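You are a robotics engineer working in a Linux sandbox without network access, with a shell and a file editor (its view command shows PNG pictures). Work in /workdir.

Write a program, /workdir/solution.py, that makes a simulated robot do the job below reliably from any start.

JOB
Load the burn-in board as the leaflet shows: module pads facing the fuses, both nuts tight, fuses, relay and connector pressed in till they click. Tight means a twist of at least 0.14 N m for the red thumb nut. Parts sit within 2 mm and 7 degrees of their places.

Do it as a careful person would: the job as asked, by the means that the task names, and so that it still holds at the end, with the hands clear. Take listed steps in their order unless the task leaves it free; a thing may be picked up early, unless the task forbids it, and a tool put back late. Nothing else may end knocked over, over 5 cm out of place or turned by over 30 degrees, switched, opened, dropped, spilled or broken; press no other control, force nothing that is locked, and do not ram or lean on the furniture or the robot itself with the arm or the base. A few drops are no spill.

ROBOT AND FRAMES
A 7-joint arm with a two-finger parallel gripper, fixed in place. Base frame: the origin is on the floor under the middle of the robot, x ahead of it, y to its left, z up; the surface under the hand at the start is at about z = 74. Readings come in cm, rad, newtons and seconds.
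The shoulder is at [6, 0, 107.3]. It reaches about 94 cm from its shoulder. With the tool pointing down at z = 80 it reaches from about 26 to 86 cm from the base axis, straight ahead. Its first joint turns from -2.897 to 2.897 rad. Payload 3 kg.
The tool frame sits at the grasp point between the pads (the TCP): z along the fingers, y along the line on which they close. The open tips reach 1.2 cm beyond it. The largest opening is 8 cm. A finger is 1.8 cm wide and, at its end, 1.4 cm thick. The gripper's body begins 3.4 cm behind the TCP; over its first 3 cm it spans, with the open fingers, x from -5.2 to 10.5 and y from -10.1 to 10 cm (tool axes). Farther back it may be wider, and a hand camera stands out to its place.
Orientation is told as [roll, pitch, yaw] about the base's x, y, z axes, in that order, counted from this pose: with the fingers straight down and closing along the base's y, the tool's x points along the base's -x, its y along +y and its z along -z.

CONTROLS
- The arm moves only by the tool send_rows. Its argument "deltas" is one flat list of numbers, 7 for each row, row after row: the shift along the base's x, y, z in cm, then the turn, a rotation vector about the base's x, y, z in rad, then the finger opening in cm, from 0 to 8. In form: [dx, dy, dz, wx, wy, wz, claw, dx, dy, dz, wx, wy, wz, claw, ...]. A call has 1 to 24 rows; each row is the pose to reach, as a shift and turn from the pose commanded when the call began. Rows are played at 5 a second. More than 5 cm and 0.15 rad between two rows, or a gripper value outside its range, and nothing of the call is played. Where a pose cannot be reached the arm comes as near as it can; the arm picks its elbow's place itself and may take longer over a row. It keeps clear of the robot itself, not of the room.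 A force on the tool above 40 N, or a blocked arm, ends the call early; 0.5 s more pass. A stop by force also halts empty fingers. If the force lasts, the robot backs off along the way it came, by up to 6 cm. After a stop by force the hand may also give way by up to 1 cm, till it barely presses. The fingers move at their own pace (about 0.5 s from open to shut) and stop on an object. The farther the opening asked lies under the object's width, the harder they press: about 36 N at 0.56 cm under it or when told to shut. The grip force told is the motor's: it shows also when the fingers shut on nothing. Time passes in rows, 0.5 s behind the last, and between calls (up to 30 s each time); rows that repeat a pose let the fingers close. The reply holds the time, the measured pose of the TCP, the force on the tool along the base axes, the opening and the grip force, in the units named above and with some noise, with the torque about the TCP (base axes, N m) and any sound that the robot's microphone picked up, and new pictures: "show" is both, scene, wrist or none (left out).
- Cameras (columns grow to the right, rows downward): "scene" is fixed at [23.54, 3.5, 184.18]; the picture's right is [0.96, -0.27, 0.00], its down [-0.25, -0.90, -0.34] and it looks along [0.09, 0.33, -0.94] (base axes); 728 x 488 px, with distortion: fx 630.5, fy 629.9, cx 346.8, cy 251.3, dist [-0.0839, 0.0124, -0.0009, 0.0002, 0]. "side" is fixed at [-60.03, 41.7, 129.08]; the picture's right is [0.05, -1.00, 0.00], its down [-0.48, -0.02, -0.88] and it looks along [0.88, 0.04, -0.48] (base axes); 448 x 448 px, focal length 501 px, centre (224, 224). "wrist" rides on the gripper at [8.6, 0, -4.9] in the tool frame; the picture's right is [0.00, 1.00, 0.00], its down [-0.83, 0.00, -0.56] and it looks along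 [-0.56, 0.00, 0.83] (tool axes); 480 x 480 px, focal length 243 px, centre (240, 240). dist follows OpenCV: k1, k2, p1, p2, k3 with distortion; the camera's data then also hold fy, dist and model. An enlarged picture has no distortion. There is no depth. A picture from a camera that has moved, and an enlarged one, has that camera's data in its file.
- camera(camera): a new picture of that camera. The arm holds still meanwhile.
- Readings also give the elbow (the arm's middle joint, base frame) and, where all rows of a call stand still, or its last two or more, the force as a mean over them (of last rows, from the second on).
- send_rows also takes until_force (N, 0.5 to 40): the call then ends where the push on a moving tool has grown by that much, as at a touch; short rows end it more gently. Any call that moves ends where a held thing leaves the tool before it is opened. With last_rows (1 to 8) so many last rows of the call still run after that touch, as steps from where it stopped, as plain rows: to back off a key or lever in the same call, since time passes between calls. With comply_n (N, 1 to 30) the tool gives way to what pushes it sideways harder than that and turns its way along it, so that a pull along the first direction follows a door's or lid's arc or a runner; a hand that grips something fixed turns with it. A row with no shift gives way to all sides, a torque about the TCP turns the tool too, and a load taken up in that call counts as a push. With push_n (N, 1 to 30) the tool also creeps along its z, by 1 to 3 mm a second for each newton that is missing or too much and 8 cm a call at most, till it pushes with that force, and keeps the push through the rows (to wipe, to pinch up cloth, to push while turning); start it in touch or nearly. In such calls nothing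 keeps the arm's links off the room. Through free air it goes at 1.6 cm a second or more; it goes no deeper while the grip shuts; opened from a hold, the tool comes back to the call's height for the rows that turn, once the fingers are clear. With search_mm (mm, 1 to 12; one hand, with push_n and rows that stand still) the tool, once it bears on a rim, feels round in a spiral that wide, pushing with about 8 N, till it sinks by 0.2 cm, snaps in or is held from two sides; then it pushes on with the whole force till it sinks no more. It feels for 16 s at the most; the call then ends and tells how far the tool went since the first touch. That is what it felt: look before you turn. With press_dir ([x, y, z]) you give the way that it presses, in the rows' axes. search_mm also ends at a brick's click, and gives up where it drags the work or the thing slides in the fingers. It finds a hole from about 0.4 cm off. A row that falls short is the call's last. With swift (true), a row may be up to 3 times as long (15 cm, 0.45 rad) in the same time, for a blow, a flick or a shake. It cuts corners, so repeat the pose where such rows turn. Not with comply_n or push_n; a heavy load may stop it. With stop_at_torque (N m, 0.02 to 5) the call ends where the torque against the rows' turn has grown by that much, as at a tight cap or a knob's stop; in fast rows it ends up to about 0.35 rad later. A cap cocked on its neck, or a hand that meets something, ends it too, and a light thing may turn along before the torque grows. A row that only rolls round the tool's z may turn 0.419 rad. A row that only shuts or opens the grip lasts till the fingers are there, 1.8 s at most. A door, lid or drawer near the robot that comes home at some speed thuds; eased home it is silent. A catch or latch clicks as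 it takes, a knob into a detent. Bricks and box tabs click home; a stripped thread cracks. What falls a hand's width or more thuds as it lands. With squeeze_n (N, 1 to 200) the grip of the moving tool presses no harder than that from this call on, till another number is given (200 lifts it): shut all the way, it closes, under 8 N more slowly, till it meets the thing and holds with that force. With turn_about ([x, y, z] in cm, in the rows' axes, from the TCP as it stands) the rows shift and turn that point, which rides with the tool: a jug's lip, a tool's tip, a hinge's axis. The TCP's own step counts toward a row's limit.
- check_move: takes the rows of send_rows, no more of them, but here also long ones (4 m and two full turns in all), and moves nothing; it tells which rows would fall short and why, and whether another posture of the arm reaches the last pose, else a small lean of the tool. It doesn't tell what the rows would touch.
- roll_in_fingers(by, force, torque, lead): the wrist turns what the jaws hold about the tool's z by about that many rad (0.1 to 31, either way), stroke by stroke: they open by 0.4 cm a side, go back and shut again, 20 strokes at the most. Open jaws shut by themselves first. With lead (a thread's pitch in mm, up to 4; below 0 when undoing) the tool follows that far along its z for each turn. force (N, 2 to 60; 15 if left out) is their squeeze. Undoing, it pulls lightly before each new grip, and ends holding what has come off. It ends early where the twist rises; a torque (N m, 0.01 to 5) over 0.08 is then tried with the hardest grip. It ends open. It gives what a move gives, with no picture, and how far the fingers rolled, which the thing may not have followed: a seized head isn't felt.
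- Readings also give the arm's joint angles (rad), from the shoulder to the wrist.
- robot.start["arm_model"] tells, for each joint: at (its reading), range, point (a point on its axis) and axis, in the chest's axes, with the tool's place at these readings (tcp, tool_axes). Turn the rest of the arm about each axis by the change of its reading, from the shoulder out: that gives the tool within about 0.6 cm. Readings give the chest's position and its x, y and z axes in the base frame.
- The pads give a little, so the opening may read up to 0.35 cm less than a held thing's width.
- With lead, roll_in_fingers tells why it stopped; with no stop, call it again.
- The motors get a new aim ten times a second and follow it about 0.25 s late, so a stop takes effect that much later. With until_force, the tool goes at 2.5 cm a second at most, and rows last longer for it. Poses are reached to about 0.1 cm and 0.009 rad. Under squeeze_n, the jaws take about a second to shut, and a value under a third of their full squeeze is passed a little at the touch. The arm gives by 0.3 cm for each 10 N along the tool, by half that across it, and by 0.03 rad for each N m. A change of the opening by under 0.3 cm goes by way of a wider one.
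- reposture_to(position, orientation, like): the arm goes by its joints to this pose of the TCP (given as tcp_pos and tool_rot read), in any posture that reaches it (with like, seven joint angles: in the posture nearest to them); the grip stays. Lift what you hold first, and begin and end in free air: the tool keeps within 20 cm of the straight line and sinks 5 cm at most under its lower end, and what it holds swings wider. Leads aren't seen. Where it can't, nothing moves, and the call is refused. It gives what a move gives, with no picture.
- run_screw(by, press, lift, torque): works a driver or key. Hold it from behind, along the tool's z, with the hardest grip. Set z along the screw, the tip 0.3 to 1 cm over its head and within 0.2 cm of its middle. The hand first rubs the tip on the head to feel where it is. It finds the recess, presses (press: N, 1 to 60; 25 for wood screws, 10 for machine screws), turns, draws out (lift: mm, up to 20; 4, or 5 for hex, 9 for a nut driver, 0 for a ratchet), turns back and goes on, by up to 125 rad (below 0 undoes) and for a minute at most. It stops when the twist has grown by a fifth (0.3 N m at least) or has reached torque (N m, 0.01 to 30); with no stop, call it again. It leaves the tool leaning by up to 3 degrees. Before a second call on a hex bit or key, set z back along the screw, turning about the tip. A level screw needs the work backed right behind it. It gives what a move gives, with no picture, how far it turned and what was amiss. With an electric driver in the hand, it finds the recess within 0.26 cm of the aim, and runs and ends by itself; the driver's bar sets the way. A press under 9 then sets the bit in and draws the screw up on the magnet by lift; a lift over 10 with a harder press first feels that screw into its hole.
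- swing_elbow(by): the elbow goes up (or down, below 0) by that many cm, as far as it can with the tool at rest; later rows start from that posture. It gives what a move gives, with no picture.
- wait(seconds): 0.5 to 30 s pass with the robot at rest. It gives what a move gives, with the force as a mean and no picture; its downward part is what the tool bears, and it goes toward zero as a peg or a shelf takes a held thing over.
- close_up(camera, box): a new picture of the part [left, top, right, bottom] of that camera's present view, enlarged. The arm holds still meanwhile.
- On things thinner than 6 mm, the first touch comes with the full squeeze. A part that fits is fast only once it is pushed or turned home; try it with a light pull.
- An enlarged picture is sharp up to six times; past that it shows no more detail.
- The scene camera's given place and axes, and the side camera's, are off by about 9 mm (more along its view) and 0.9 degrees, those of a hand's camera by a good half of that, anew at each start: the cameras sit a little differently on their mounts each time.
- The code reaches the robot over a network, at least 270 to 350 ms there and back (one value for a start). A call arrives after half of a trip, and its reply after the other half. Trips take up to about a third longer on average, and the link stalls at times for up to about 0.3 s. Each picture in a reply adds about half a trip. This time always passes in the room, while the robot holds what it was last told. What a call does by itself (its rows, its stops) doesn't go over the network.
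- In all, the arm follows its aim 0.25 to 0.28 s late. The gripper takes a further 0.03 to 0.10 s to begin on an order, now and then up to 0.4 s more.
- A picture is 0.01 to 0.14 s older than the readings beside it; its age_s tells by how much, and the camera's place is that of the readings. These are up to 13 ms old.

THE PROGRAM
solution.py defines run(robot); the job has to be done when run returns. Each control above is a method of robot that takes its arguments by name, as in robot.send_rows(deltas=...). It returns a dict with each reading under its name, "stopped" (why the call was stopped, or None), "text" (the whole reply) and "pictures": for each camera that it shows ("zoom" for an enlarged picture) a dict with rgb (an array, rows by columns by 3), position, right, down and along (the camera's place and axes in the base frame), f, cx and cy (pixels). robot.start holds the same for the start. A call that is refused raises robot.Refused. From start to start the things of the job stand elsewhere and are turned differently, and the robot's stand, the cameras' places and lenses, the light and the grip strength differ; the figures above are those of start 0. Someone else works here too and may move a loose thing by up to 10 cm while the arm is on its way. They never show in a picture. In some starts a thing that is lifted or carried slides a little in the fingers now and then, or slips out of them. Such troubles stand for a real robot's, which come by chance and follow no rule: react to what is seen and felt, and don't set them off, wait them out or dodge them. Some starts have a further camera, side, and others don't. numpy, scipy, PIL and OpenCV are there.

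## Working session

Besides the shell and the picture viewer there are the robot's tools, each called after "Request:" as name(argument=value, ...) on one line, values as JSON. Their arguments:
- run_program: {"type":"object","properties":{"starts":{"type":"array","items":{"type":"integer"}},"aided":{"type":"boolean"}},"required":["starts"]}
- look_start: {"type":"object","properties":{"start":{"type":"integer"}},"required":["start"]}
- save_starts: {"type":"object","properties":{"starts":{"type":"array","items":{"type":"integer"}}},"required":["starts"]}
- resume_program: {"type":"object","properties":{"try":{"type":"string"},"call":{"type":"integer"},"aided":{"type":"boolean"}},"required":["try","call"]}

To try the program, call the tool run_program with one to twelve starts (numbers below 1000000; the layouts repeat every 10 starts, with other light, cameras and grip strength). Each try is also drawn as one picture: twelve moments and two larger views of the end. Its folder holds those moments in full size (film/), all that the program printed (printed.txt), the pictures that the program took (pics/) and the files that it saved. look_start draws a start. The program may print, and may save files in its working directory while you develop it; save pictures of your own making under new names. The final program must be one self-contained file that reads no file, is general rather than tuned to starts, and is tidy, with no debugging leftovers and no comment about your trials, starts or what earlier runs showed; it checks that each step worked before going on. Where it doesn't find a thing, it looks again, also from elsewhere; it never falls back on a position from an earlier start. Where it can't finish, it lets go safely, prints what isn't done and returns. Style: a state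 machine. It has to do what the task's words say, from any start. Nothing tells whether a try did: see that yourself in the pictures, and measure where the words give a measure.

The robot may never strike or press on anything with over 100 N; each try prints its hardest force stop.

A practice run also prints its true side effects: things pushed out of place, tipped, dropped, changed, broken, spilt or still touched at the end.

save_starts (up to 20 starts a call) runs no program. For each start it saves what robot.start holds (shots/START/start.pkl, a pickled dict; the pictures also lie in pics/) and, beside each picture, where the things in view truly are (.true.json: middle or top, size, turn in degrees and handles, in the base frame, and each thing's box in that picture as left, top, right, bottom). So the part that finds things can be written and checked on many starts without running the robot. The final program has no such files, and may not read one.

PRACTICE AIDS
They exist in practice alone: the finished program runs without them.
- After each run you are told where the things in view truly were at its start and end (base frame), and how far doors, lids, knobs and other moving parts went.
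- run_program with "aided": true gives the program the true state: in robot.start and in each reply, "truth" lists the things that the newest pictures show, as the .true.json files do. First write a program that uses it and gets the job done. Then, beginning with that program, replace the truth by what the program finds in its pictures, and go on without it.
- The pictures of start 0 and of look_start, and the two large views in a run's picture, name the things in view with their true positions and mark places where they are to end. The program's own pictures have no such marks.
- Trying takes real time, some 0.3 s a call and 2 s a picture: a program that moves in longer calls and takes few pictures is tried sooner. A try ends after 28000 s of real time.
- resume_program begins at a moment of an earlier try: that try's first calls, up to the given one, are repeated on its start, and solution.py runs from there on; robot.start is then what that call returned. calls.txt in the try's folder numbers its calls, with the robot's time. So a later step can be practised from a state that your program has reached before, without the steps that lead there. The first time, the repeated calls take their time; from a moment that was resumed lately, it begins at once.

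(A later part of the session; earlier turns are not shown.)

```bash
cd /workdir && cat src/10_geometry.py src/20_models.py
```

```text
"""Load the burn-in board: modules, hoods, plate, nuts, fuses, relay and connector.

Lengths are in cm, angles in rad, forces in N.  The hand camera is calibrated on the board and
the fingers; every part is then found by fitting a small solid model to close-ups, checked in the
hand, set in by feel and checked in its place.  The job runs as a state machine (class Job).
"""
from collections import namedtuple
from contextlib import suppress
from functools import lru_cache
from itertools import product

import cv2
import numpy as np
from scipy.optimize import least_squares
from scipy.spatial.transform import Rotation

# ------------------------------------------------------------------------------------ geometry

EX, EY, EZ = np.eye(3)
DEG = np.pi / 180


def turn(vector):
    """The rotation matrix of a rotation vector."""
    return cv2.Rodrigues(np.asarray(vector, float))[0]


def turn_vector(rot):
    return Rotation.from_matrix(rot).as_rotvec()


def unit(vector):
    return vector / np.maximum(np.linalg.norm(vector, axis=-1, keepdims=True), 1e-9)


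def angle_between(a, b):
    return float(np.arccos(np.clip(unit(a) @ unit(b), -1, 1)))


def align(a, b):
    """The smallest rotation that takes direction a to direction b."""
    return turn(unit(np.cross(a, b)) * angle_between(a, b))


def heading(vector):
    return float(np.arctan2(vector[1], vector[0]))


def tilt(rot):
    """How far a frame's z leans from straight up."""
    return angle_between(rot[:, 2], EZ)


def ramp(value, zero, one):
    return np.clip((value - zero) / (one - zero), 0, 1)


class Pose:
    """A rigid transform; `pose @ x` takes another pose, a point or rows of points."""

    def __init__(self, pos=(0, 0, 0), rot=None):
        self.pos = np.array(pos, float)
        self.rot = np.eye(3) if rot is None else np.array(rot, float)

    def __matmul__(self, other):
        if isinstance(other, Pose):
            return Pose(self.pos + self.rot @ other.pos, self.rot @ other.rot)
        return np.asarray(other, float) @ self.rot.T + self.pos

    @property
    def inv(self):
        return Pose(-self.pos @ self.rot, self.rot.T)

    def shifted(self, shift):
        return Pose(self.pos + shift, self.rot)

    def raised(self, height):
        return self.shifted(EZ * height)

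    def nudged(self, step):
        """Shifted by step[:3] and turned about its own origin by step[3:], in the outer axes."""
        return Pose(self.pos + step[:3], turn(step[3:6]) @ self.rot)

    def swung(self, rot, point):
        """Turned by rot about a point."""
        return Pose(point + rot @ (self.pos - point), rot @ self.rot)

    def step_to(self, other):
        return np.r_[other.pos - self.pos, turn_vector(other.rot @ self.rot.T)]


def flat_pose(x, y, z, yaw=0.0):
    return Pose((x, y, z), turn(EZ * yaw))


Piece = namedtuple("Piece", "colour x y half_x half_y low high round")


def box(colour, x, y, size_x, size_y, low, high):
    return Piece(colour, x, y, size_x / 2, size_y / 2, low, high, False)


def rod(colour, x, y, diameter, low, high):
    return Piece(colour, x, y, diameter / 2, diameter / 2, low, high, True)


class Shape:
    """A rigid thing made of upright boxes and rods, each of one colour."""

    SIDES = 32

    def __init__(self, *pieces):
        self.pieces = pieces
        self.colours = sorted({piece.colour for piece in pieces} - {""})
        self.round = all(piece.round and piece.x == piece.y == 0 for piece in pieces)
        self.corners, self.planes, edges, faces = [], [], [], []
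        for piece in pieces:
            ring = self._ring(piece)
            low = np.c_[ring, np.full(len(ring), piece.low)]
            high = np.c_[ring, np.full(len(ring), piece.high)]
            next_low, next_high = np.roll(low, -1, 0), np.roll(high, -1, 0)
            side = unit(np.cross(next_low - low, EZ))
            up = np.tile(EZ, (len(ring), 1))
            edges += [np.stack(ends, 1) for ends in ((low, next_low), (high, next_high), (low, high))]
            faces += [np.stack(pair, 1) for pair in ((side, -up), (side, up), (side, np.roll(side, 1, 0)))]
            self.corners.append(np.r_[low, high])
            self.planes.append((np.r_[side, [EZ, -EZ]], np.r_[(side * low).sum(1), piece.high, -piece.low]))
        self.edges, self.faces = np.concatenate(edges), np.concatenate(faces)
        self.points = np.concatenate(self.corners)
        self.splits = np.cumsum([len(corners) for corners in self.corners])[:-1]
        self.middle = (self.points.min(0) + self.points.max(0)) / 2
        self.radius = np.linalg.norm(self.points - self.middle, axis=1).max()
        self.centres = np.array([corners.mean(0) for corners in self.corners])
        self.radii = np.array([np.linalg.norm(corners[0] - corners.mean(0)) for corners in self.corners])

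    def _ring(self, piece):
        if piece.round:
            around = np.arange(self.SIDES) * 2 * np.pi / self.SIDES
            ring = np.c_[np.cos(around), np.sin(around)]
        else:
            ring = np.array([(1, -1), (1, 1), (-1, 1), (-1, -1)])
        return ring * (piece.half_x, piece.half_y) + (piece.x, piece.y)

    def contour(self, eye, spacing):
        """Evenly spaced (edge, fraction) samples of the pieces' outlines as seen from eye."""
        facing = np.einsum("efk,ek->ef", self.faces, eye - self.edges[:, 0]) > 0
        edges = np.flatnonzero(facing[:, 0] != facing[:, 1])
        lengths = np.linalg.norm(self.edges[edges, 1] - self.edges[edges, 0], axis=1)
        ends = np.cumsum(lengths)
        along = np.arange(spacing / 2, ends[-1], spacing)
        which = np.searchsorted(ends, along)
        return edges[which], 1 - (ends[which] - along) / lengths[which]

    def on_edges(self, edges, fractions):
        start, end = self.edges[edges, 0], self.edges[edges, 1]
        return start + (end - start) * fractions[:, None]

    def entry(self, index, origins, rays):
        """How far along each ray a piece begins; infinite where the ray misses it."""
        normals, offsets = self.planes[index]
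        slope = rays @ normals.T
        slope[np.abs(slope) < 1e-9] = 1e-9
        crossing = (offsets - origins @ normals.T) / slope
        enter = np.where(slope < 0, crossing, 0).max(-1)
        return np.where(enter < np.where(slope > 0, crossing, np.inf).min(-1), enter, np.inf)

    def cast(self, eye, rays):
        """For each ray the distance to the first piece that it meets, and that piece's colour."""
        nearest = np.full(len(rays), np.inf)
        colours = np.full(len(rays), "", object)
        offsets = self.centres - eye
        passing = (offsets ** 2).sum(1) - np.maximum(rays @ offsets.T, 0).max(0, initial=0) ** 2
        for index in np.flatnonzero(passing < self.radii ** 2):
            enter = self.entry(index, eye, rays)
            first = enter < nearest
            nearest[first], colours[first] = enter[first], self.pieces[index].colour
        return nearest, colours

    def surface(self, spacing):
        """Points all over the pieces' surfaces."""
        found = []
        for piece, centre in zip(self.pieces, self.centres):
            half = np.array([piece.half_x, piece.half_y, (piece.high - piece.low) / 2])
            steps = [np.linspace(-1, 1, int(np.ceil(2 * size / spacing)) + 1) for size in half]
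            grid = np.stack(np.meshgrid(*steps), -1).reshape(-1, 3)
            grid = grid[np.abs(grid).max(1) == 1]
            if piece.round:
                grid[:, :2] = unit(grid[:, :2]) * np.abs(grid[:, :2]).max(1, keepdims=True)
            found.append(centre + grid * half)
        return np.concatenate(found)

    def distance(self, points):
        """How far the points, in the shape's own frame, lie outside it (below 0 inside)."""
        nearest = np.full(len(points), np.inf)
        for piece in self.pieces:
            dx, dy = np.abs(points[:, 0] - piece.x), np.abs(points[:, 1] - piece.y)
            dz = np.maximum(piece.low - points[:, 2], points[:, 2] - piece.high)
            if piece.round:
                gaps = np.c_[np.hypot(dx, dy) - piece.half_x, dz]
            else:
                gaps = np.c_[dx - piece.half_x, dy - piece.half_y, dz]
            outside = np.linalg.norm(np.maximum(gaps, 0), axis=1)
            nearest = np.minimum(nearest, outside + np.minimum(gaps.max(1), 0))
        return nearest


# -------------------------------------------------------------------------------------- models
# The board's frame lies in the middle of its top: x to the right, y away from the fuses.
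# A part's frame lies in the middle of its foot, turned as the leaflet shows it on the board.

TABLE_GUESS = 74.0
BOARD_HEIGHT = 1.42
TABLE_FRONT = -22.5  # the y beyond which the table has ended
SOCKETS = [(x, y) for y in (5.4, 0.2) for x in (-6.6, -0.4, 5.8)]
STUD_ROW = 2.8
STUDS = [(-10.8, STUD_ROW), (10.8, STUD_ROW)]
FUSE_HOLDERS = {"purple": -9.8, "orange": -5.8, "red": -1.8}
RELAY_HOLDER, LOOP_HOLDER, HOLDER_ROW = 3.6, 9.2, -5.6
PLATE_FOOT, PLATE_TOP, STUD_TOP = 3.77, 4.27, 5.48
LENS = 0.35  # how far a module's lens sits off its middle
TIP, PAD = 1.2, 1.8  # from the TCP to the finger tips, and the side of a finger's square pad
LIGHT_PINCH, SOFT_GRIP, FULL_SQUEEZE = 3, 8, 200

BOARD = Shape(
    box("", 0, 0, 26.8, 17.2, -BOARD_HEIGHT, -0.25),
    box("green", 0, 0, 26.18, 16.57, -0.25, 0),
    *[box("cream", x, y, 4.1, 2.92, 0, 0.69) for x, y in SOCKETS],
    *[box("black", x, HOLDER_ROW, 2.2, 0.88, 0, 0.87) for x in FUSE_HOLDERS.values()],
    box("black", RELAY_HOLDER, HOLDER_ROW, 2.65, 2.06, 0, 0.8),
    box("green", LOOP_HOLDER, HOLDER_ROW, 3.0, 1.28, 0, 0.9),
    *[rod("", x, y, 1.1, 0, 0.5) for x, y in STUDS],
    *[rod("", x, y, 0.6, 0.5, STUD_TOP) for x, y in STUDS])


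def frame(colour, x, y, size_x, size_y, wall, low, high):
    """Four walls round a rectangle of the given outer size."""
    return [*(box(colour, x + side * (size_x - wall) / 2, y, wall, size_y, low, high) for side in (-1, 1)),
            *(box(colour, x, y + side * (size_y - wall) / 2, size_x, wall, low, high) for side in (-1, 1))]


def tray(size_x, *fittings):
    return Shape(box("", 0, 0, size_x, 26, 0, 0.5), *frame("", 0, 0, size_x, 26, 0.4, 0.5, 1.0), LABEL, *fittings)


LABEL = box("yellow", 0, -11.9, 6.2, 1.0, 0.5, 0.51)
LEFT_TRAY = tray(
    19.6,
    *[wall for x in (-5.8, 0, 5.8) for y in (4.0, 9.2) for wall in frame("black", x, y, 4, 2.8, 0.18, 0.5, 0.78)],
    *[rod("black", x, y, 0.96, 0.5, 1.0) for x in (-5.8, 0, 5.8) for y in (-2.2, -7.6)])
RIGHT_TRAY = tray(
    26.2,
    *[box("black", x, -2.2, 2.14, 0.82, 0.5, 1.33) for x in (-9.2, -4.2, 0.8)],
    box("black", 7.2, -2.2, 2.5, 1.9, 0.5, 1.37), box("black", 7.2, -8, 3.1, 1.4, 0.5, 1.38),
    *[rod("black", x, -8, 0.48, 0.5, 1.0) for x in (-8, -1.6)],
    *[box("black", x, 7.7, 0.78, 6.55, 0.5, 1.4) for x in (-7, 7)])
LEAFLET = Shape(box("cream", 0, 15, 42, 30, -0.3, 0))
LEAFLET_FOOT = Shape(box("cream", 0, 1.5, 42, 3, -0.3, 0))

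# What stands round the board, the piece of it to look for, and about where to begin looking.
FIXTURES = [(LEFT_TRAY, LEFT_TRAY, Pose((-25.5, -1.5, -BOARD_HEIGHT))),
            (RIGHT_TRAY, RIGHT_TRAY, Pose((29, -1.5, -BOARD_HEIGHT))),
            (LEAFLET, LEAFLET_FOOT, Pose((2, 17, 0.55 - BOARD_HEIGHT), turn(EX * 60.3 * DEG)))]


class Hold:
    """A block of a part that the pads can bear on, closing along one of its axes, at some cost.

    With `axes` of its own it is a mere strip: down the side of a cylinder, or from corner to corner.
    `give` is how far the fingers may close beyond its width, `lift` how far over its centre the pads go.
    A corner or a blade gets a soft `squeeze`, since it would dig into the pads.
    """

    def __init__(self, axis, centre, size, cost=0.0, axes=None, give=0.45, lift=0.0, squeeze=FULL_SQUEEZE):
        self.strip = axes is not None
        axes = axes.T if self.strip else np.eye(3)
        self.axis, self.across, self.centre, self.width = axes[axis], axes[axis - 1], centre, size[axis]
        self.cost, self.give, self.aim, self.squeeze = cost, give, centre + EZ * lift, squeeze
        steps = [[0] if index == axis else np.linspace(-0.46, 0.46, 12) for index in range(3)]
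        self.face = centre + np.stack(np.meshgrid(*steps), -1).reshape(-1, 3) * size @ axes
        self.area = np.prod(size) / self.width

    def cover(self, tool):
        """The share of its face that lies between the pads, for a tool pose in the part's frame."""
        local = tool.inv @ self.face
        return np.mean((np.abs(local[:, 0]) < PAD / 2) & (np.abs(local[:, 2] - TIP + PAD / 2) < PAD / 2))


class Kind:
    """A kind of part: how it looks, how it can lie and how it can be held.

    `cues` are the colours that give it away, `downs` its directions that can point down when it
    rests (the usual one first), `symmetry` how often in a turn it looks the same, `max_lean` the
    most that the hand may lean when it sets the part in, `contrast` how well it usually stands out,
    `clearance` the room to leave under the finger tips, `sway` how far it may lean when it is let go.
    `spare_holds` serve only to bring it to a better place.  A `reversible` part may go in either way up.
    """

    def __init__(self, name, count, shape, cues, downs, holds, symmetry,
                 max_lean=20, contrast=0.8, clearance=0.2, sway=20, spare_holds=(), reversible=False):
        self.name, self.count, self.shape, self.cues = name, count, shape, cues
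        self.holds, self.spare_holds = tuple(holds), tuple(spare_holds)
        self.max_lean, self.contrast, self.clearance, self.sway = max_lean * DEG, contrast, clearance, sway * DEG
        self.round = shape.round
        self.spins = [Pose(rot=turn(EZ * 2 * np.pi * step / symmetry)) for step in range(symmetry)]
        self.flip = Pose(2 * shape.middle, turn(EX * np.pi))
        self.symmetries = self.spins + [spin @ self.flip for spin in self.spins if reversible]
        self.points = shape.surface(0.5)
        self.rests = [align(np.array(down, float), -EZ) if down[2] < 1 else self.flip.rot for down in downs]

    def resting(self, rot, point):
        """The pose, turned as rot, that rests on a point with its middle over it."""
        middle = rot @ self.shape.middle
        return Pose(point - np.r_[middle[:2], (self.shape.points @ rot[2]).min()], rot)

    def swayed(self, pose, rot):
        """A resting pose tipped over by a rotation, so that it still touches the same surface."""
        point = np.r_[(pose @ self.shape.middle)[:2], (pose @ self.shape.points)[:, 2].min()]
        return self.resting(rot @ pose.rot, point)

    def yaws(self, rest, step):
        """The yaws that make a difference to the part in a rest."""
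        upright = abs(rest[2, 2]) > 0.99
        span = 2 * np.pi / len(self.spins) if upright else np.pi if self.round else 2 * np.pi
        return [0.0] if upright and self.round else np.arange(0, span - 0.01, step)

    def squared(self, pose, along, up=EZ):
        """A round part's pose with its z toward `up` and its x level, and `along` if the part stands on end."""
        if not self.round:
            return pose
        axis = pose.rot[:, 2] * np.copysign(1, pose.rot[:, 2] @ up)
        level = unit(np.cross(EZ, axis) if abs(axis[2]) < 0.98 else along - axis * (axis @ along))
        rot = np.c_[level, np.cross(axis, level), axis]
        return Pose(pose @ self.shape.middle - rot @ self.shape.middle, rot)

    def rough_holds(self, pose):
        """Level holds from corner to corner: good enough to lift the part out of a tight spot."""
        holds, points = [], self.shape.surface(0.15)
        for yaw in np.arange(0, 180, 15) * DEG:
            axes = pose.rot.T @ turn(EZ * yaw)
            local = points @ axes
            ends = [local[side * local[:, 0] > (side * local[:, 0]).max() - 0.1] for side in (-1, 1)]
            size = np.abs(ends[1].mean(0) - ends[0].mean(0))
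            if size[1:].max() < 1.1:
                size += (0, 0.1, 0.05 + min(np.ptp(end[:, 2]) for end in ends))
                size[0] = np.ptp(local[:, 0])
                centre = axes @ (ends[0].mean(0) + ends[1].mean(0)) / 2
                holds.append(Hold(0, centre, size, 2 + size[1], axes, give=size[0] / 2, squeeze=SOFT_GRIP))
        return tuple(holds)

    def difference(self, a, b):
        """How far two poses lie apart, in cm and rad, for all that can be seen of the part."""
        shift = np.linalg.norm(a @ self.shape.middle - b @ self.shape.middle)
        if self.round:
            return shift, float(np.arccos(min(abs(a.rot[:, 2] @ b.rot[:, 2]), 1)))
        return shift, min(np.linalg.norm((a @ same).step_to(b)[3:]) for same in self.symmetries)


def block(low, high, size_x, size_y, cost_x=0.0, cost_y=0.0):
    """The holds across a block; a cost of None leaves one out."""
    centre, size = EZ * (low + high) / 2, np.array([size_x, size_y, high - low])
    return [Hold(axis, centre, size, cost) for axis, cost in enumerate((cost_x, cost_y)) if cost is not None]


def barrel(low, high, diameter, x=0.0, step=30, **options):
    """The holds across a cylinder."""
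    centre, size = np.array([x, 0, (low + high) / 2]), np.array([diameter, 0.5, high - low])
    return [Hold(0, centre, size, axes=turn(EZ * yaw), **options) for yaw in np.arange(0, 180, step) * DEG]


def end_to_end(length, size_x, size_y, **options):
    """The hold between a part's foot and its top."""
    return Hold(2, EZ * length / 2, np.array([size_x, size_y, length]), 2.0, **options)


ANY_FACE = [-EZ, EY, EX, EZ]


def fuse(colour):
    shape = Shape(box("metal", 0, 0, 1.43, 0.2, 0, 0.64), box(colour, 0, 0, 1.89, 0.46, 0.64, 1.88))
    return Kind(f"{colour} fuse", 1, shape, [colour], [EY, EX, EZ], block(0.64, 1.88, 1.89, 0.46), 2,
                contrast=0.6, clearance=0.06, sway=35, spare_holds=[end_to_end(1.88, 1.43, 0.4, squeeze=SOFT_GRIP)])


MODULE = Kind("module", 6, Shape(
    box("dark green", 0, 0, 3.39, 2.17, 0, 0.29), box("white", 0, 0, 3.26, 2.03, 0.29, 1.15),
    box("dark green", -1.055, -0.49, 0.97, 0.83, 1.15, 1.19), box("dark", 1.43, 0.29, 0.35, 0.78, 1.15, 1.29),
    rod("dark", LENS, 0, 1.6, 1.15, 1.43), rod("metal", LENS, 0, 1.6, 1.43, 1.65),
    rod("dark", LENS, 0, 1.48, 1.65, 1.71), rod("dark", LENS, 0, 1.0, 1.71, 2.61)),
    ["dark", "dark green"],
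    [-EZ, (0, 1, 0.08), (0, -1, 0.08), (1, 0, 0.08), (-1, 0, 0.08), (-0.7, 0, 0.7), (0.88, 0, 0.48)],
    block(0.29, 1.15, 3.26, 2.03, cost_x=0.6), 1, max_lean=30, contrast=0.3, clearance=0.15,
    spare_holds=barrel(1.75, 2.6, 1.0, LENS, 15, cost=3.0, lift=0.85))
HOOD = Kind("hood", 6, Shape(rod("black", 0, 0, 1.5, 0, 1.78)),
            ["black"], [-EZ, EY], barrel(0, 1.78, 1.5), 12,
            contrast=0.64, spare_holds=[end_to_end(1.78, 1.1, 1.1)], reversible=True)
PLATE = Kind("plate", 1, Shape(
    box("blue", 0, 0, 24, 7.8, 0, 0.5), box("black", 0, 0, 8.9, 1.28, 0.5, 2.15),
    *[rod("black", x, y, 0.76, 0.49, 0.501) for x in (-6.2, 0, 6.2) for y in (-2.6, 2.6)],
    *[rod("black", x, 0, 0.68, 0.49, 0.501) for x in (-10.8, 10.8)]),
    ["blue"], [-EZ], block(1.5, 2.15, 8.9, 1.28, cost_x=None), 2, contrast=0.6)
NUT = Kind("nut", 2, Shape(rod("red", 0, 0, 2.21, 0.075, 1.35), rod("red", 0, 0, 2.06, 0, 1.425),
                           rod("metal", 0, 0, 0.67, -0.001, 1.426)),
           ["red"], [-EZ, EY, EZ], barrel(0, 1.4, 2.2), 12, spare_holds=[end_to_end(1.42, 1.6, 1.6)])
FUSES = {colour: fuse(colour) for colour in FUSE_HOLDERS}
RELAY = Kind("relay", 1, Shape(box("black", 0, 0, 1.55, 1.05, 0, 0.73), box("yellow", 0, 0, 2.54, 1.92, 0.73, 3.19)),
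             ["yellow"], ANY_FACE, block(0.73, 3.19, 2.54, 1.92), 2, sway=6)
CONNECTOR = Kind("connector", 1, Shape(box("green", 0, 0, 2.36, 0.63, 0, 0.85),
                                       box("green", 0, 0, 2.96, 1.33, 0.85, 2.6),
                                       *[rod("metal", x, 0, 0.32, 2.6, 2.601) for x in (-1, -0.5, 0, 0.5, 1)]),
                 ["green"], ANY_FACE, block(0.85, 2.6, 2.96, 1.33), 2, sway=3)
KINDS = [PLATE, MODULE, HOOD, NUT, *FUSES.values(), RELAY, CONNECTOR]
COVERED_BOARD = Shape(*BOARD.pieces, *[
    piece._replace(y=piece.y + STUD_ROW, low=piece.low + PLATE_FOOT, high=piece.high + PLATE_FOOT)
    for piece in PLATE.shape.pieces])


# A place on the board: the part's pose there, how far above that it meets the mouth, from which
# height on it has surely gone in, and whether it has to be pressed home.
Slot = namedtuple("Slot", "name kind pose depth entered clicks", defaults=[False])
# A turn of a nut up to a torque.  The plate rocks on the hoods, so the nuts are drawn up in turns.
Twist = namedtuple("Twist", "name nut torque")
TIGHT = 0.22  # N m, with a margin over the 0.14 that the job asks for
STEPS = [
    *[Slot(f"module {number}", MODULE, Pose((x, y, 0.28)), 0.41, 0.2) for number, (x, y) in enumerate(SOCKETS, 1)],
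    *[Slot(f"hood {number}", HOOD, Pose((x + LENS, y, 1.99)), 0.9, 0.3) for number, (x, y) in enumerate(SOCKETS, 1)],
    Slot("plate", PLATE, Pose((0, STUD_ROW, PLATE_FOOT)), STUD_TOP - PLATE_FOOT, 0.4),
    Slot("nut 1", NUT, Pose((*STUDS[0], PLATE_TOP)), STUD_TOP - PLATE_TOP, 0.9), Twist("running nut 1 down", "nut 1", 0),
    Slot("nut 2", NUT, Pose((*STUDS[1], PLATE_TOP)), STUD_TOP - PLATE_TOP, 0.9), Twist("running nut 2 down", "nut 2", 0.1),
    Twist("tightening nut 1", "nut 1", TIGHT), Twist("tightening nut 2", "nut 2", TIGHT),
    *[Slot(f"{colour} fuse", FUSES[colour], Pose((x, HOLDER_ROW, 0.23)), 0.64, 0.45, True)
      for colour, x in FUSE_HOLDERS.items()],
    Slot("relay", RELAY, Pose((RELAY_HOLDER, HOLDER_ROW, 0.07)), 0.73, 0.56, True),
    Slot("connector", CONNECTOR, Pose((LOOP_HOLDER, HOLDER_ROW, 0.05)), 0.85, 0.66, True)]


# A fuse that lies flat is pinched by its top end and swung upright round the plate's front edge.
# Its pivot, the tool's pose in its frame, and the pivot's way as (y, z) from the lower rim of that edge.
PIVOT = np.array([0, 0, 1.44])
PINCH = Pose((0, 1.03, 1.9), np.c_[EZ, -EX, -EY])
PLATE_EDGE = np.array([-3.15, -1.1, PLATE_FOOT])
SWING = [(-2.2, 1.0), (-2.2, -0.4), (-1.05, -0.4), (-0.95, 0.3), (-0.65, 1.15), (0.1, 1.65), (-1.0, 1.7)]
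SWING_SLIP = np.array([0.35, 0, 0.25])  # about how far the pivot slides between the pads meanwhile


def fingers(width):
    """The two fingers, in the tool's frame, at a given opening."""
    return Shape(*[piece for side in (-1, 1) for piece in (
        box("", 0, side * (width / 2 + 0.7), PAD, 1.4, TIP - PAD, TIP),
        box("", 0, side * (width / 2 + 1.4), 2.0, 1.2, -1.6, -0.6),
        box("", 0, side * (width / 2 + 2.0), 2.2, 1.5, -3.4, -1.6))])
```

```bash
cd /workdir && cat src/30_vision.py
```

```text
# -------------------------------------------------------------------------------------- vision

# Hue, its half width (both in degrees) and the least saturation of each paint.
PAINTS = {"red": (2, 15, 0.4), "orange": (27, 12, 0.4), "yellow": (50, 13, 0.42), "green": (132, 32, 0.26),
          "blue": (219, 18, 0.38), "purple": (278, 28, 0.26)}
ALIKE = {"black": ("dark", "dark green"), "dark": ("black", "dark green"), "dark green": ("green", "black", "dark"),
         "white": ("metal",), "metal": ("white",)}


class Colours:
    """Tells how well pixels match a named colour, from 0 to 1."""

    def __init__(self, rgb):
        red, green, blue = np.moveaxis(np.asarray(rgb, np.float32), -1, 0)
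        self.value = np.maximum(np.maximum(red, green), blue)
        self.warmth = red - (green + blue) / 2
        self.chroma, self.hue = cv2.cartToPolar(self.warmth, (green - blue) * np.float32(0.866), angleInDegrees=True)
        self.saturation = self.chroma / (self.value + 10)

    def like(self, colour):
        if colour in PAINTS:
            hue, width, least = PAINTS[colour]
            off = np.abs(np.abs(self.hue - (hue + 180) % 360) - 180)
            return ramp(off, width + 3, width - 3) * ramp(self.saturation, least - 0.07, least + 0.07)
        if colour == "black":
            shaded_table = ramp(self.warmth / (self.value + 10), -0.05, -0.11)
            return ramp(self.value, 112, 48) * ramp(self.chroma, 30, 18) * (1 - 0.55 * shaded_table)
        if colour == "dark":
            return ramp(self.value, 125, 70) * ramp(self.chroma, 30, 18)
        if colour == "dark green":
            return np.maximum(self.like("green"), ramp(self.value, 85, 55) * ramp(self.chroma, 30, 18))
        if colour in ("white", "metal"):
            return ramp(self.value, 70, 200) * ramp(self.saturation, 0.3, 0.2) * ramp(self.warmth, -14, -2)
        if colour == "cream":
            return ramp(self.value, 70, 130) * ramp(self.warmth, -5, 12)
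        return np.zeros(self.value.shape, np.float32)


class View:
    """A picture and the camera that took it; `mount` corrects the place that was told."""

    def __init__(self, picture, mount=None, gain=1.0):
        axes = np.array([picture["right"], picture["down"], picture["along"]]).T
        self.told = Pose(picture["position"], Rotation.from_matrix(axes).as_matrix())
        self.pose = self.told @ (mount or Pose())
        self.focal = np.array([picture["f"], picture.get("fy", picture["f"])])
        self.centre = np.array([picture["cx"], picture["cy"]]) - 0.5
        self.bend = np.array(picture.get("dist", (0, 0)))[:2]
        self.rgb = (picture["rgb"] * gain).astype(np.float32)
        self.size = np.array(self.rgb.shape[1::-1])
        self.wide = self.focal[0] < 0.6 * self.size[0]
        self.tool, self.blockers = None, []

    def project(self, points, pose=None):
        local = (pose or self.pose).inv @ points
        flat = local[..., :2] / np.maximum(local[..., 2:], 1e-3)
        if self.bend.any():
            square = np.minimum((flat ** 2).sum(-1, keepdims=True), 1.0)
            flat = flat * (1 + self.bend[0] * square + self.bend[1] * square ** 2)
        return flat * self.focal + self.centre

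    def rays(self, pixels):
        flat = (np.atleast_2d(pixels) - self.centre) / self.focal
        return unit(np.c_[flat, np.ones(len(flat))] @ self.pose.rot.T)

    def at_height(self, pixel, z):
        ray = self.rays(pixel)[0]
        return self.pose.pos + ray * (z - self.pose.pos[2]) / min(ray[2], -1e-3)

    def scale(self, point):
        """Pixels per cm at a point."""
        return self.focal[0] / max((self.pose.inv @ point)[2], 1.0)

    def shows(self, pixels, margin=0):
        return ((pixels >= margin) & (pixels <= self.size - 1 - margin)).all(-1)

    def sample(self, pixels):
        return cv2.remap(self.rgb, pixels.astype(np.float32), None, cv2.INTER_LINEAR,
                         borderMode=cv2.BORDER_REPLICATE)

    def cast(self, things, pixels):
        """The distance and colour of what each pixel should show of the (shape, pose) things."""
        rays = self.rays(pixels)
        nearest, colours = np.full(len(rays), np.inf), np.full(len(rays), "", object)
        for shape, pose in things:
            distance, colour = shape.cast(pose.inv @ self.pose.pos, rays @ pose.rot)
            first = distance < nearest
            nearest[first], colours[first] = distance[first], colour[first]
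        return nearest, colours


Outline = namedtuple("Outline", "edges fractions points normals offsets weights expected")


def find_outline(view, shape, pose, reach, others=()):
    """Pair points on the shape's visible outline with the colour edges within reach (cm) of them."""
    scale = view.scale(pose @ shape.middle)
    spacing = max(4 / scale, shape.radius / 40)
    edges, fractions = shape.contour(pose.inv @ view.pose.pos, spacing)
    points = shape.on_edges(edges, fractions)
    pixels = view.project(pose @ points)
    seen = view.shows(pixels, 6)
    edges, fractions, points, pixels = edges[seen], fractions[seen], points[seen], pixels[seen]
    tangents = unit(view.project(pose @ shape.on_edges(edges, fractions + 0.01)) - pixels)
    normals = np.c_[-tangents[:, 1], tangents[:, 0]]

    distance = np.linalg.norm(pose @ points - view.pose.pos, axis=1)
    blockers = [*others, *view.blockers]
    things = [(shape, pose), *blockers]
    near_a, side_a = view.cast(things, pixels - 1.5 * normals)
    near_b, side_b = view.cast(things, pixels + 1.5 * normals)
    seen = (side_a != side_b) & (np.maximum(near_a, near_b) > distance - 0.15)
    for side in (-4, 0, 4):
        seen &= view.cast(blockers, pixels + side * normals)[0] > distance - 0.05
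    edges, fractions, points, pixels, normals, side_a, side_b = (
        values[seen] for values in (edges, fractions, points, pixels, normals, side_a, side_b))
    if not seen.any():
        return Outline(edges, fractions, points, normals, np.zeros(0), np.zeros(0), 0)

    span, depth = int(np.ceil(max(reach * scale, 2))), 3
    steps = np.arange(-span - depth, span + depth + 1)
    profile = view.sample(pixels[:, None] + steps[:, None] * normals[:, None])
    colours = Colours(profile)
    match = np.zeros(profile.shape[:2], np.float32)
    for colour in {*side_a, *side_b}:
        sign = (side_a == colour).astype(np.float32) - (side_b == colour)
        match += sign[:, None] * colours.like(colour)
    drop = cv2.filter2D(match, -1, np.float32([[1] * depth + [0] + [-1] * depth]) / depth)
    slope = np.linalg.norm(np.gradient(profile, axis=1), axis=2)
    shiny = (side_a == "metal") | (side_b == "metal")
    drop[shiny] = np.maximum(drop[shiny], np.minimum(slope[shiny] / 40, 0.5))
    merit = np.minimum(drop, 1) * np.minimum(slope / 25, 1) ** 0.5 * (1 - 0.3 * (steps / (span + depth)) ** 2)
    best = merit[:, depth:-depth].argmax(1) + depth
    rows = np.arange(len(best))
    window = best[:, None] + np.arange(-2, 3)
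    mass = slope[rows[:, None], window] ** 2 + 1e-6
    shift = (mass * steps[window]).sum(1) / mass.sum(1)
    offsets = (pixels * normals).sum(1) + shift
    weights = ramp(merit[rows, best], 0.08, 0.4)
    return Outline(edges, fractions, points, normals, offsets, weights, len(points))


def misfit(view, outline, pose, camera=None):
    """The signed distances, in cm at the thing, between a posed outline and its edges."""
    pixels = view.project(pose @ outline.points, camera)
    return ((pixels * outline.normals).sum(1) - outline.offsets) / view.scale(pose.pos)


def solve(residuals, weights, softness, home, springs):
    """A few robust Gauss-Newton steps on unknowns that start at zero and are drawn to `home` by springs."""
    x = np.zeros(len(home))
    for _ in range(3):
        now = residuals(x)
        slopes = np.array([residuals(x + step) - now for step in np.eye(len(x)) * 1e-4]).T / 1e-4
        weighted = slopes.T * (weights / (1 + (now / softness) ** 2))
        x = x - np.linalg.solve(weighted @ slopes + np.diag(springs + 1e-2), weighted @ now + springs * (x - home))
    return x


FREE = np.eye(6)
LEVEL = FREE[[0, 1, 2, 5]]
SLIDING = FREE[[0, 1, 5]]
ROCKING = FREE[[0, 1, 3, 4, 5]]
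OUTLINE_ERROR = 0.008  # how well a whole outline is placed, in the mean


def fit(views, shape, pose, freedom=FREE, reaches=(0.3, 0.2, 0.12, 0.07, 0.05), others=(), spread=np.inf):
    """Refine a pose along the given freedoms; also gives the share of the outline that agrees.

    `spread` tells how far off the pose is likely to be along each; it settles what the views leave open.
    """
    share, home = 0.0, np.zeros(len(freedom))
    springs = (OUTLINE_ERROR / (home + spread)) ** 2
    for reach in reaches:
        outlines = [find_outline(view, shape, pose, reach, others) for view in views]
        weights = np.concatenate([outline.weights for outline in outlines])
        if weights.sum() < 8:
            return pose, 0.0

        spin = np.r_[0, 0, 0, pose.rot[:, 2]] * shape.round
        moves = freedom - np.outer(freedom @ spin, spin)

        def residuals(x, start=pose, moves=moves, outlines=outlines):
            moved = start.nudged(x @ moves)
            return np.concatenate([misfit(view, line, moved) for view, line in zip(views, outlines)])

        x = solve(residuals, weights, reach / 3, home, springs * weights.sum())
        slack = max(0.035, 1.2 / min(view.scale(pose.pos) for view in views))
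        share = float(np.mean((np.abs(residuals(x)) < slack) & (weights > 0.2)))
        pose, home = pose.nudged(x @ moves), home - x
    return pose, share


def fit_from_many(views, shape, starts, others):
    """The best free (pose, share) from some starts; while that is poor, the better fits are jolted and tried again."""
    def refined(start):
        return fit(views, shape, start, FREE, (0.6, 0.4, 0.25, 0.15, 0.1), others)

    def share(result):
        return result[1]

    fits = sorted(map(refined, starts), key=share, reverse=True)
    for number, jolt in enumerate(np.random.default_rng(0).normal(size=(24, 6))):
        if fits[0][1] > 0.65:
            break
        rank = number % min(3, len(fits))
        pose = fits[rank][0]
        pose = pose.swung(turn(jolt[3:] * 0.4 / shape.radius), pose @ shape.middle).shifted(jolt[:3] * 0.25)
        fits[rank] = max(fits[rank], refined(pose), key=share)
        fits.sort(key=share, reverse=True)
    return fits[0]


class Plan:
    """A picture redrawn as seen from above on a level plane, `half` cm to each side of a point.

    The colours that the `known` things account for are left out of its maps; without `labels`,
    those of the trays' labels are kept, since a part may stand on one.
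    """

    def __init__(self, view, middle, half, density, known=(), labels=True):
        self.eye, self.middle, self.density = view.pose.pos, np.asarray(middle, float), density
        self.radius = int(half * density)
        steps = np.arange(-self.radius, self.radius + 1) / density
        self.points = self.middle + np.stack([*np.meshgrid(steps, steps), np.zeros((len(steps),) * 2)], -1)
        pixels = view.project(self.points)
        self.seen = view.shows(pixels)
        self.colours = Colours(view.sample(pixels))
        self.taken = [(None if shape is LEAFLET else piece.colour, hull) for shape, pose in known
                      if np.linalg.norm((pose @ shape.middle - self.middle)[:2]) < 1.5 * half + shape.radius + 4
                      for piece, hull in zip(shape.pieces, self.hulls(shape, pose, self.radius))
                      if labels or piece is not LABEL]
        self.taken += [(None, hull) for thing in view.blockers for hull in self.hulls(*thing, self.radius)]

    def map(self, colour):
        taken = np.zeros(self.seen.shape, np.uint8)
        for own, hull in self.taken:
            if own in (None, colour, *ALIKE.get(colour, ())):
                cv2.fillConvexPoly(taken, hull, 1, shift=3)
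        taken = cv2.dilate(taken, np.ones((2 * round(0.12 * self.density) + 1,) * 2, np.uint8))
        return self.colours.like(colour) * (self.seen & (taken == 0))

    def hulls(self, shape, pose, radius):
        """The outlines of a thing's pieces, in eighths of a cell, where the middle is at `radius`."""
        rays = pose @ shape.points - self.eye
        flat = self.eye + rays * (self.middle[2] - self.eye[2]) / np.minimum(rays[:, 2:], -1e-2)
        cells = np.round(((flat - self.middle)[:, :2] * self.density + radius) * 8).astype(np.int32)
        return [cv2.convexHull(corners) for corners in np.split(cells, shape.splits)]

    def paint(self, shape, pose, radius):
        """The colour numbers (from 1) that a thing shows within `radius` cells of the middle."""
        labels = np.zeros((2 * radius + 1,) * 2, np.uint8)
        from_below = (pose.inv @ self.eye)[2] < shape.middle[2]
        hulls = list(zip(shape.pieces, self.hulls(shape, pose, radius)))
        for piece, hull in sorted(hulls, key=lambda item: item[0].low, reverse=bool(from_below)):
            cv2.fillConvexPoly(labels, hull, shape.colours.index(piece.colour) + 1 if piece.colour else 0, shift=3)
        return labels


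def search(view, shape, guesses, slack, known=()):
    """Slide each guessed pose by up to `slack` cm till its colours match; (score, pose), best first."""
    middle = guesses[0] @ shape.middle
    density = float(np.clip(24 / shape.radius, 3, 14))
    slant = np.linalg.norm(middle - view.pose.pos) / (view.pose.pos[2] - middle[2])
    radius = int((shape.radius * np.clip(slant, 1, 2) * 1.1 + 0.4) * density)
    plan = Plan(view, middle, radius / density + slack, density, known, labels=False)
    size, shifts = cv2.getOptimalDFTSize(2 * plan.radius + 1), 2 * (plan.radius - radius) + 1

    def spectrum(image):
        return cv2.dft(cv2.copyMakeBorder(image.astype(np.float32), 0, size - len(image), 0, size - len(image), 0))

    maps = [spectrum(plan.map(colour)) for colour in shape.colours]
    margin = np.ones((2 * max(2, round(0.22 * density)) + 1,) * 2, np.uint8)
    found = []
    for guess in guesses:
        labels = plan.paint(shape, guess, radius)
        total, weights = np.zeros((size, size), np.float32), 1e-6
        for number, seen in enumerate(maps, 1):
            inside = (labels == number).astype(np.uint8)
            count = cv2.countNonZero(inside)
            if count >= 8:
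                around = cv2.dilate(inside, margin) - inside
                template = (inside / count - around / max(cv2.countNonZero(around), 1)) * count ** 0.5
                total += cv2.mulSpectrums(seen, spectrum(template), 0, conjB=True)
                weights += count ** 0.5
        scores = cv2.idft(total, flags=cv2.DFT_REAL_OUTPUT | cv2.DFT_SCALE)[:shifts, :shifts] / weights
        _, score, _, cell = cv2.minMaxLoc(scores)
        found.append((score, guess.shifted(np.r_[(np.array(cell) + radius - plan.radius) / density, 0])))
    return sorted(found, key=lambda item: -item[0])


Patch = namedtuple("Patch", "middle area size yaw")


def blobs(plan, colour):
    """The patches of a colour, largest first."""
    mask = (cv2.GaussianBlur(plan.map(colour), None, 0.15 * plan.density) > 0.4).astype(np.uint8)
    thin = 2 * round(0.2 * plan.density) + 1
    mask = cv2.morphologyEx(mask, cv2.MORPH_OPEN, cv2.getStructuringElement(cv2.MORPH_ELLIPSE, (thin, thin)))
    patches = []
    for contour in cv2.findContours(mask, cv2.RETR_EXTERNAL, cv2.CHAIN_APPROX_SIMPLE)[0]:
        middle, size, angle = cv2.minAreaRect(contour)
        patches.append(Patch(plan.middle + np.r_[(np.array(middle) - plan.radius) / plan.density, 0],
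                             cv2.contourArea(contour) / plan.density ** 2, np.array(size) / plan.density, angle * DEG))
    return sorted(patches, key=lambda patch: -patch.area)


def spot_board(view):
    """The best (score, pose) for the board in a wide picture."""
    below = np.r_[np.clip(view.at_height(view.centre, TABLE_GUESS)[:2], -60, 60), TABLE_GUESS + BOARD_HEIGHT]
    best = (0.0, None)
    for patch in [patch for patch in blobs(Plan(view, below, 90, 3), "green") if 60 < patch.area < 700][:2]:
        guesses = [flat_pose(*patch.middle, yaw) for yaw in np.arange(0, 360, 5) * DEG]
        best = max(best, search(view, BOARD, guesses, 6)[0], key=lambda item: item[0])
    return best


def calibrate(views, board):
    """The hand camera's mounting error and the board's pose, from several views of the board."""
    outlines, used = [], []
    for view in views:
        guesses = [board.nudged(np.r_[0, 0, 0, 0, 0, yaw]) for yaw in np.arange(-4, 5, 2) * DEG]
        pose, _ = fit([view], BOARD, search(view, BOARD, guesses, 2.5)[0][1], LEVEL, (0.6, 0.4, 0.25))
        pose, share = fit([view], BOARD, pose, FREE, (0.25, 0.15, 0.1))
        if share > 0.5:
            outlines.append(find_outline(view, BOARD, pose, 0.1))
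            used.append(view)
    if len(used) < len(views) - 1:
        return None

    def residuals(x):
        pose = board.nudged(x[6:] @ LEVEL)
        misfits = [misfit(view, line, pose, view.told @ Pose().nudged(x[:6])) * line.weights
                   for view, line in zip(used, outlines)]
        return np.concatenate([*misfits, [0.5 * (pose.pos[2] - BOARD_HEIGHT - TABLE_GUESS)]])

    result = least_squares(residuals, np.zeros(10), loss="soft_l1", f_scale=0.03)
    if np.median(np.abs(result.fun)) > 0.04:
        return None
    return Pose().nudged(result.x[:6]), board.nudged(result.x[6:] @ LEVEL)
```

```bash
cd /workdir && cat src/35_world.py
```

```text
# --------------------------------------------------------------------------------------- world

TABLE_COLOUR = np.array([128, 143, 150])
# The rounds of a search for parts: the kinds, how many of their rests, the freedoms of the fit and the least merit.
SEARCHES = [([PLATE], 1, FREE, 0.3), (KINDS, 1, SLIDING, 0.62), (KINDS, None, SLIDING, 0.5),
            ([MODULE], 1, SLIDING, 0.35), (KINDS, None, ROCKING, 0.35)]


def white_balance(view, board):
    """The gains that give the table before and behind the board its usual colour."""
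    spots = np.array([(x, y, -BOARD_HEIGHT) for x in range(-12, 13) for y in (-16, -14, -12, 11, 13)])
    return TABLE_COLOUR / np.maximum(np.median(view.sample(view.project(board @ spots)[None])[0], axis=0), 30)


class Terrain:
    """How high the things stand over each spot of the table."""

    CELL = 0.1
    CORNER, SIZE = np.array([-75, -35]), np.array([1500, 800])

    def __init__(self, table, things, heights=None):
        self.table = table
        self.heights = np.zeros(self.SIZE, np.float32) if heights is None else heights.copy()
        self.widened = {}
        for shape, pose in things:
            self._add(shape, table.inv @ pose)

    def _cells(self, points):
        return np.clip(np.round((points[..., :2] - self.CORNER) / self.CELL).astype(int), 0, self.SIZE - 1)

    def _add(self, shape, pose):
        for index, corners in enumerate(shape.corners):
            cells = self._cells(pose @ corners)
            (x0, y0), (x1, y1) = cells.min(0), cells.max(0) + 1
            spots = np.moveaxis(np.mgrid[x0:x1, y0:y1], 0, -1) * self.CELL + self.CORNER
            origins = pose.inv @ np.concatenate([spots, np.full((*spots.shape[:2], 1), 100)], -1)
            patch = self.heights[x0:x1, y0:y1]
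            np.maximum(patch, 100 - shape.entry(index, origins, -pose.rot[2]), out=patch)

    def heights_within(self, margin):
        if margin not in self.widened:
            size = 2 * round(margin / self.CELL) + 1
            around = cv2.getStructuringElement(cv2.MORPH_ELLIPSE if margin < 1 else cv2.MORPH_RECT, (size, size))
            self.widened[margin] = cv2.dilate(self.heights, around)
        return self.widened[margin]

    def intrusions(self, points, margin):
        """How far each point would have to rise to lie over all that is within margin of it."""
        local = self.table.inv @ points
        return self.heights_within(margin)[tuple(self._cells(local).T)] - local[:, 2]

    def intrusion(self, points, margin):
        return float(self.intrusions(points, margin).max())

    def floor(self, point):
        """The point on the surface that a small part would rest on there."""
        x, y = self._cells(self.table.inv @ point)
        patch = self.heights[max(x - 8, 0):x + 9, max(y - 8, 0):y + 9]
        return np.r_[point[:2], self.table.pos[2] + np.median(patch)]


class Part:
    """One of the parts: where it is, whether it is set in, and how often it has given trouble."""

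    def __init__(self, kind, pose):
        self.kind, self.pose = kind, pose
        self.installed, self.troubles = False, 0

    @property
    def middle(self):
        return self.pose @ self.kind.shape.middle


class World:
    """All that is known to be on the table."""

    def __init__(self, board):
        self.board = self.laid_board = board
        self.table = board.raised(-BOARD_HEIGHT)
        self.fixtures = {shape: board @ usual for shape, _, usual in FIXTURES}
        self.clutter, self.parts, self.refuted = [], [], []
        self.ground = self.lay_ground()

    def lay_ground(self):
        self.laid_board = self.board
        installed = [(part.kind.shape, part.pose) for part in self.parts if part.installed]
        return Terrain(self.table, [(BOARD, self.board), *self.fixtures.items(), *installed])

    def install(self, part):
        part.installed = True
        self.ground = self.lay_ground()

    def things(self, but=None):
        parts = [(part.kind.shape, part.pose) for part in self.parts if part is not but]
        return [(BOARD, self.board), *self.fixtures.items(), *parts]

    def terrain(self, but=None):
        parts = [(part.kind.shape, part.pose) for part in self.loose() if part is not but]
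        return Terrain(self.table, parts + self.clutter, self.ground.heights)

    def loose(self, kind=None):
        return [part for part in self.parts if not part.installed and kind in (None, part.kind)]

    def on_board(self, part):
        return BOARD.distance((self.board.inv @ part.middle * (1, 1, 0))[None])[0] < 0.3

    def missing(self, kind):
        return kind.count - sum(part.kind is kind for part in self.parts)

    def move_board(self, board):
        """Take a new pose for the board, and for all that is set into it."""
        for part in self.parts:
            if part.installed:
                part.pose = board @ self.board.inv @ part.pose
        self.board = board
        if np.abs(self.laid_board.step_to(board) * (1, 1, 1, 10, 10, 10)).max() > 0.08:
            self.ground = self.lay_ground()

    def track_board(self, view, start=None, least=0.33):
        """Follow the board, which slides a little as it is worked on; tells whether it was seen."""
        start = start or self.board
        covers = [part for part in self.parts if part.installed and part.kind is PLATE]
        others = [(part.kind.shape, start @ self.board.inv @ part.pose if part.installed else part.pose)
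                  for part in self.parts if part not in covers]
        shape = COVERED_BOARD if covers else BOARD
        board, share = fit([view], shape, start, SLIDING, (0.5, 0.3, 0.15, 0.1, 0.07), others, (1, 1, 0.01))
        if share > least:
            self.move_board(board)
        return share > least

    def find_board(self, view):
        """Place the board anew from a picture of all of it; tells whether it was seen."""
        guesses = [self.board.nudged(np.r_[0, 0, 0, 0, 0, yaw]) for yaw in np.arange(-30, 31, 3) * DEG]
        return self.track_board(view, least=0.5) or self.track_board(view, search(view, BOARD, guesses, 12)[0][1], 0.5)

    def drop_absent(self, view):
        """Forget the modules that a view of the open board does not show in their sockets."""
        if not any(part.installed and part.kind is PLATE for part in self.parts):
            for part in [part for part in self.parts if part.installed and part.kind is MODULE]:
                if fit([view], MODULE.shape, part.pose, SLIDING, (0.15, 0.1), self.things(but=part), 0.03)[1] < 0.22:
                    self.parts.remove(part)

    def find_fixtures(self, views):
        """Place the trays and the leaflet; tells whether all were seen."""
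        shares = []
        for shape, mark, _ in FIXTURES:
            guesses = [self.fixtures[shape].nudged(np.r_[0, 0, 0, 0, 0, yaw]) for yaw in np.arange(-36, 37, 2) * DEG]
            starts = [self.fixtures[shape], *(search(view, mark, guesses, 14)[0][1] for view in views if view.wide)]
            fits = [fit(views, shape, start, SLIDING, (2, 1, 0.5, 0.25, 0.12)) for start in starts]
            pose, share = max(fits, key=lambda result: result[1])
            if share > 0.3:
                self.fixtures[shape] = pose
            shares.append(share)
        self.ground = self.lay_ground()
        return min(shares) > 0.3

    def unexplained(self, view, colours):
        """For each colour the patches of it in a view that none of the known things accounts for."""
        middle = view.at_height(view.size / 2, self.table.pos[2] + 1)
        scale = view.scale(middle)
        plan = Plan(view, middle, min(0.7 * view.size[0] / scale, 60), min(scale, 10), self.things())
        return {colour: blobs(plan, colour) for colour in colours}

    def best_poses(self, kind, rests, view, point, slack, count, known):
        """The few best (score, pose) of a part resting near a point, each in another rest or yaw."""
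        floor = self.ground.floor(point)
        step = min(15 * DEG, 0.7 / kind.shape.radius)
        guesses = [kind.resting(turn(EZ * yaw) @ rest, floor) for rest in rests for yaw in kind.yaws(rest, step)]
        best = []
        for score, pose in search(view, kind.shape, guesses, slack, known):
            if all(kind.difference(pose, other)[1] > 0.5 for _, other in best):
                best.append((score, pose))
                if len(best) == count:
                    break
        return best

    def put_down(self, kind, pose):
        """The pose moved up or down onto the surface under it."""
        return kind.resting(pose.rot, self.ground.floor(pose @ kind.shape.middle))

    def sightings(self, view, kinds, rests, freedom):
        """(merit, part) for each way to explain a patch of colour in a view as a missing part."""
        kinds = [kind for kind in kinds if self.missing(kind) and view.wide == (kind is PLATE)]
        patches = self.unexplained(view, {cue for kind in kinds for cue in kind.cues}) if kinds else {}
        known = self.things()
        for kind in kinds:
            radius, tried = kind.shape.radius, []
            for patch in (patch for cue in kind.cues for patch in patches[cue]):
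                if not (radius ** 2 / 20 < patch.area < 8 * radius ** 2 and view.shows(view.project(patch.middle), 15)
                        and (self.table.inv @ patch.middle)[1] > TABLE_FRONT
                        and all(np.linalg.norm(patch.middle - other) > 0.6 * radius for other in tried)):
                    continue
                tried.append(patch.middle)
                poses = self.best_poses(kind, kind.rests[:rests], view, patch.middle, 0.8 + 0.5 * radius, 3, known)
                for score, pose in poses:
                    if score > max(0.5 * kind.contrast, 0.8 * poses[0][0]):
                        pose, share = fit([view], kind.shape, self.put_down(kind, pose), freedom,
                                          (0.5, 0.25, 0.12), known)
                        part = Part(kind, kind.squared(pose, self.board.rot[:, 0]))
                        doubt = sum(old.kind is kind and self.overlap(part, old) for old in self.refuted)
                        yield min(score / kind.contrast, 1) * share * 0.75 ** doubt, part

    def find_parts(self, views):
        """Add the missing parts that the views show: first those that plainly rest as usual."""
        for kinds, rests, freedom, least in SEARCHES:
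            found = [sighting for view in views for sighting in self.sightings(view, kinds, rests, freedom)]
            for merit, part in sorted(found, key=lambda sighting: -sighting[0]):
                if merit > least and self.missing(part.kind) and not any(self.overlap(part, old) for old in self.parts):
                    if part.kind is PLATE:
                        part.pose = fit(views, PLATE.shape, part.pose, FREE, (1, 0.5, 0.25, 0.12), self.things())[0]
                    self.parts.append(part)

    def locate(self, part, views):
        """Place a part exactly from close views in two directions; tells whether it is there."""
        kind, others = part.kind, self.things(but=part)
        rests = kind.rests[:1 if kind is PLATE else None]
        guesses = self.best_poses(kind, rests, views[0], part.middle, 2.5, 4, others)
        starts = [part.pose, *(self.put_down(kind, pose) for _, pose in guesses)]
        pose, share = fit_from_many(views, kind.shape, starts, others)
        rests_there = -1.0 < self.terrain(but=part).intrusion(pose @ kind.points, 0.3) < 1.5
        if share < (0.45 if rests_there else 0.7):
            return False
        # The two ends of a round part look alike, so it is taken to point as it did before.
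        along, top = self.board.rot[:, 0], part.pose.rot[:, 2] + 0.4 * EZ
        pose = kind.squared(pose, along, top)
        ups = [(same.rot.T @ rest[2]) for rest in kind.rests for same in kind.symmetries]
        up = pose.rot @ max(ups, key=lambda up: up @ pose.rot[2])
        resting = self.put_down(kind, pose.swung(align(up, EZ), pose @ kind.shape.middle))
        shift, angle = kind.difference(pose, resting)
        if shift < 0.12 and angle * kind.shape.radius < 0.12:
            pose = fit(views, kind.shape, resting, SLIDING, (0.12, 0.07), others)[0]
        part.pose = kind.squared(pose, along, top)
        return True

    def locate_in_hand(self, part, view, guesses, spread):
        """Place a held part exactly, from the best of some guesses; tells whether it was seen.

        `spread` is how far off a guess may be along the tool's axes and about them.
        """
        shape, others, axes = part.kind.shape, self.things(but=part), view.tool.rot.T
        fits = []
        for guess in guesses:
            shifts = np.c_[axes, np.zeros((3, 3))]
            turns = np.c_[np.cross(axes, guess.pos - guess @ shape.middle), axes]
            pose, share = fit([view], shape, guess, np.r_[shifts, turns], (0.25, 0.15, 0.1, 0.06), others, spread)
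            off = np.r_[axes @ (pose @ shape.middle - guess @ shape.middle), axes @ guess.step_to(pose)[3:]]
            strain = np.sum((off / spread) ** 2)
            fits.append((share - 0.02 * strain, pose))
        merit, pose = max(fits, key=lambda result: result[0])
        if merit > 0.3:
            part.pose = pose
        return merit > 0.3

    def fit_on_axis(self, part, view, start):
        """The (pose, share) of a part that may sit higher or lower in its slot, and a little to one side."""
        freedom = np.array([FREE[2], np.r_[view.tool.rot[:, 1], 0, 0, 0]])
        return fit([view], part.kind.shape, start, freedom, (0.5, 0.3, 0.15, 0.07), self.things(but=part))

    @staticmethod
    def overlap(a, b):
        if np.linalg.norm(a.middle - b.middle) > a.kind.shape.radius + b.kind.shape.radius:
            return False
        a, b = sorted((a, b), key=lambda part: part.kind.shape.radius)
        return np.mean(b.kind.shape.distance(b.pose.inv @ a.pose @ a.kind.points) < 0.15) > 0.2

    def find_clutter(self, views):
        """Keep the fingers off whatever else is brightly coloured, such as leads."""
        self.clutter = []
        for view in (view for view in views if not view.wide):
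            for patches in self.unexplained(view, PAINTS).values():
                for patch in (patch for patch in patches if patch.area > 1.5):
                    shape = Shape(box("", 0, 0, *(patch.size + 0.6), -1, 0.3))
                    self.clutter.append((shape, flat_pose(*patch.middle, patch.yaw)))
```

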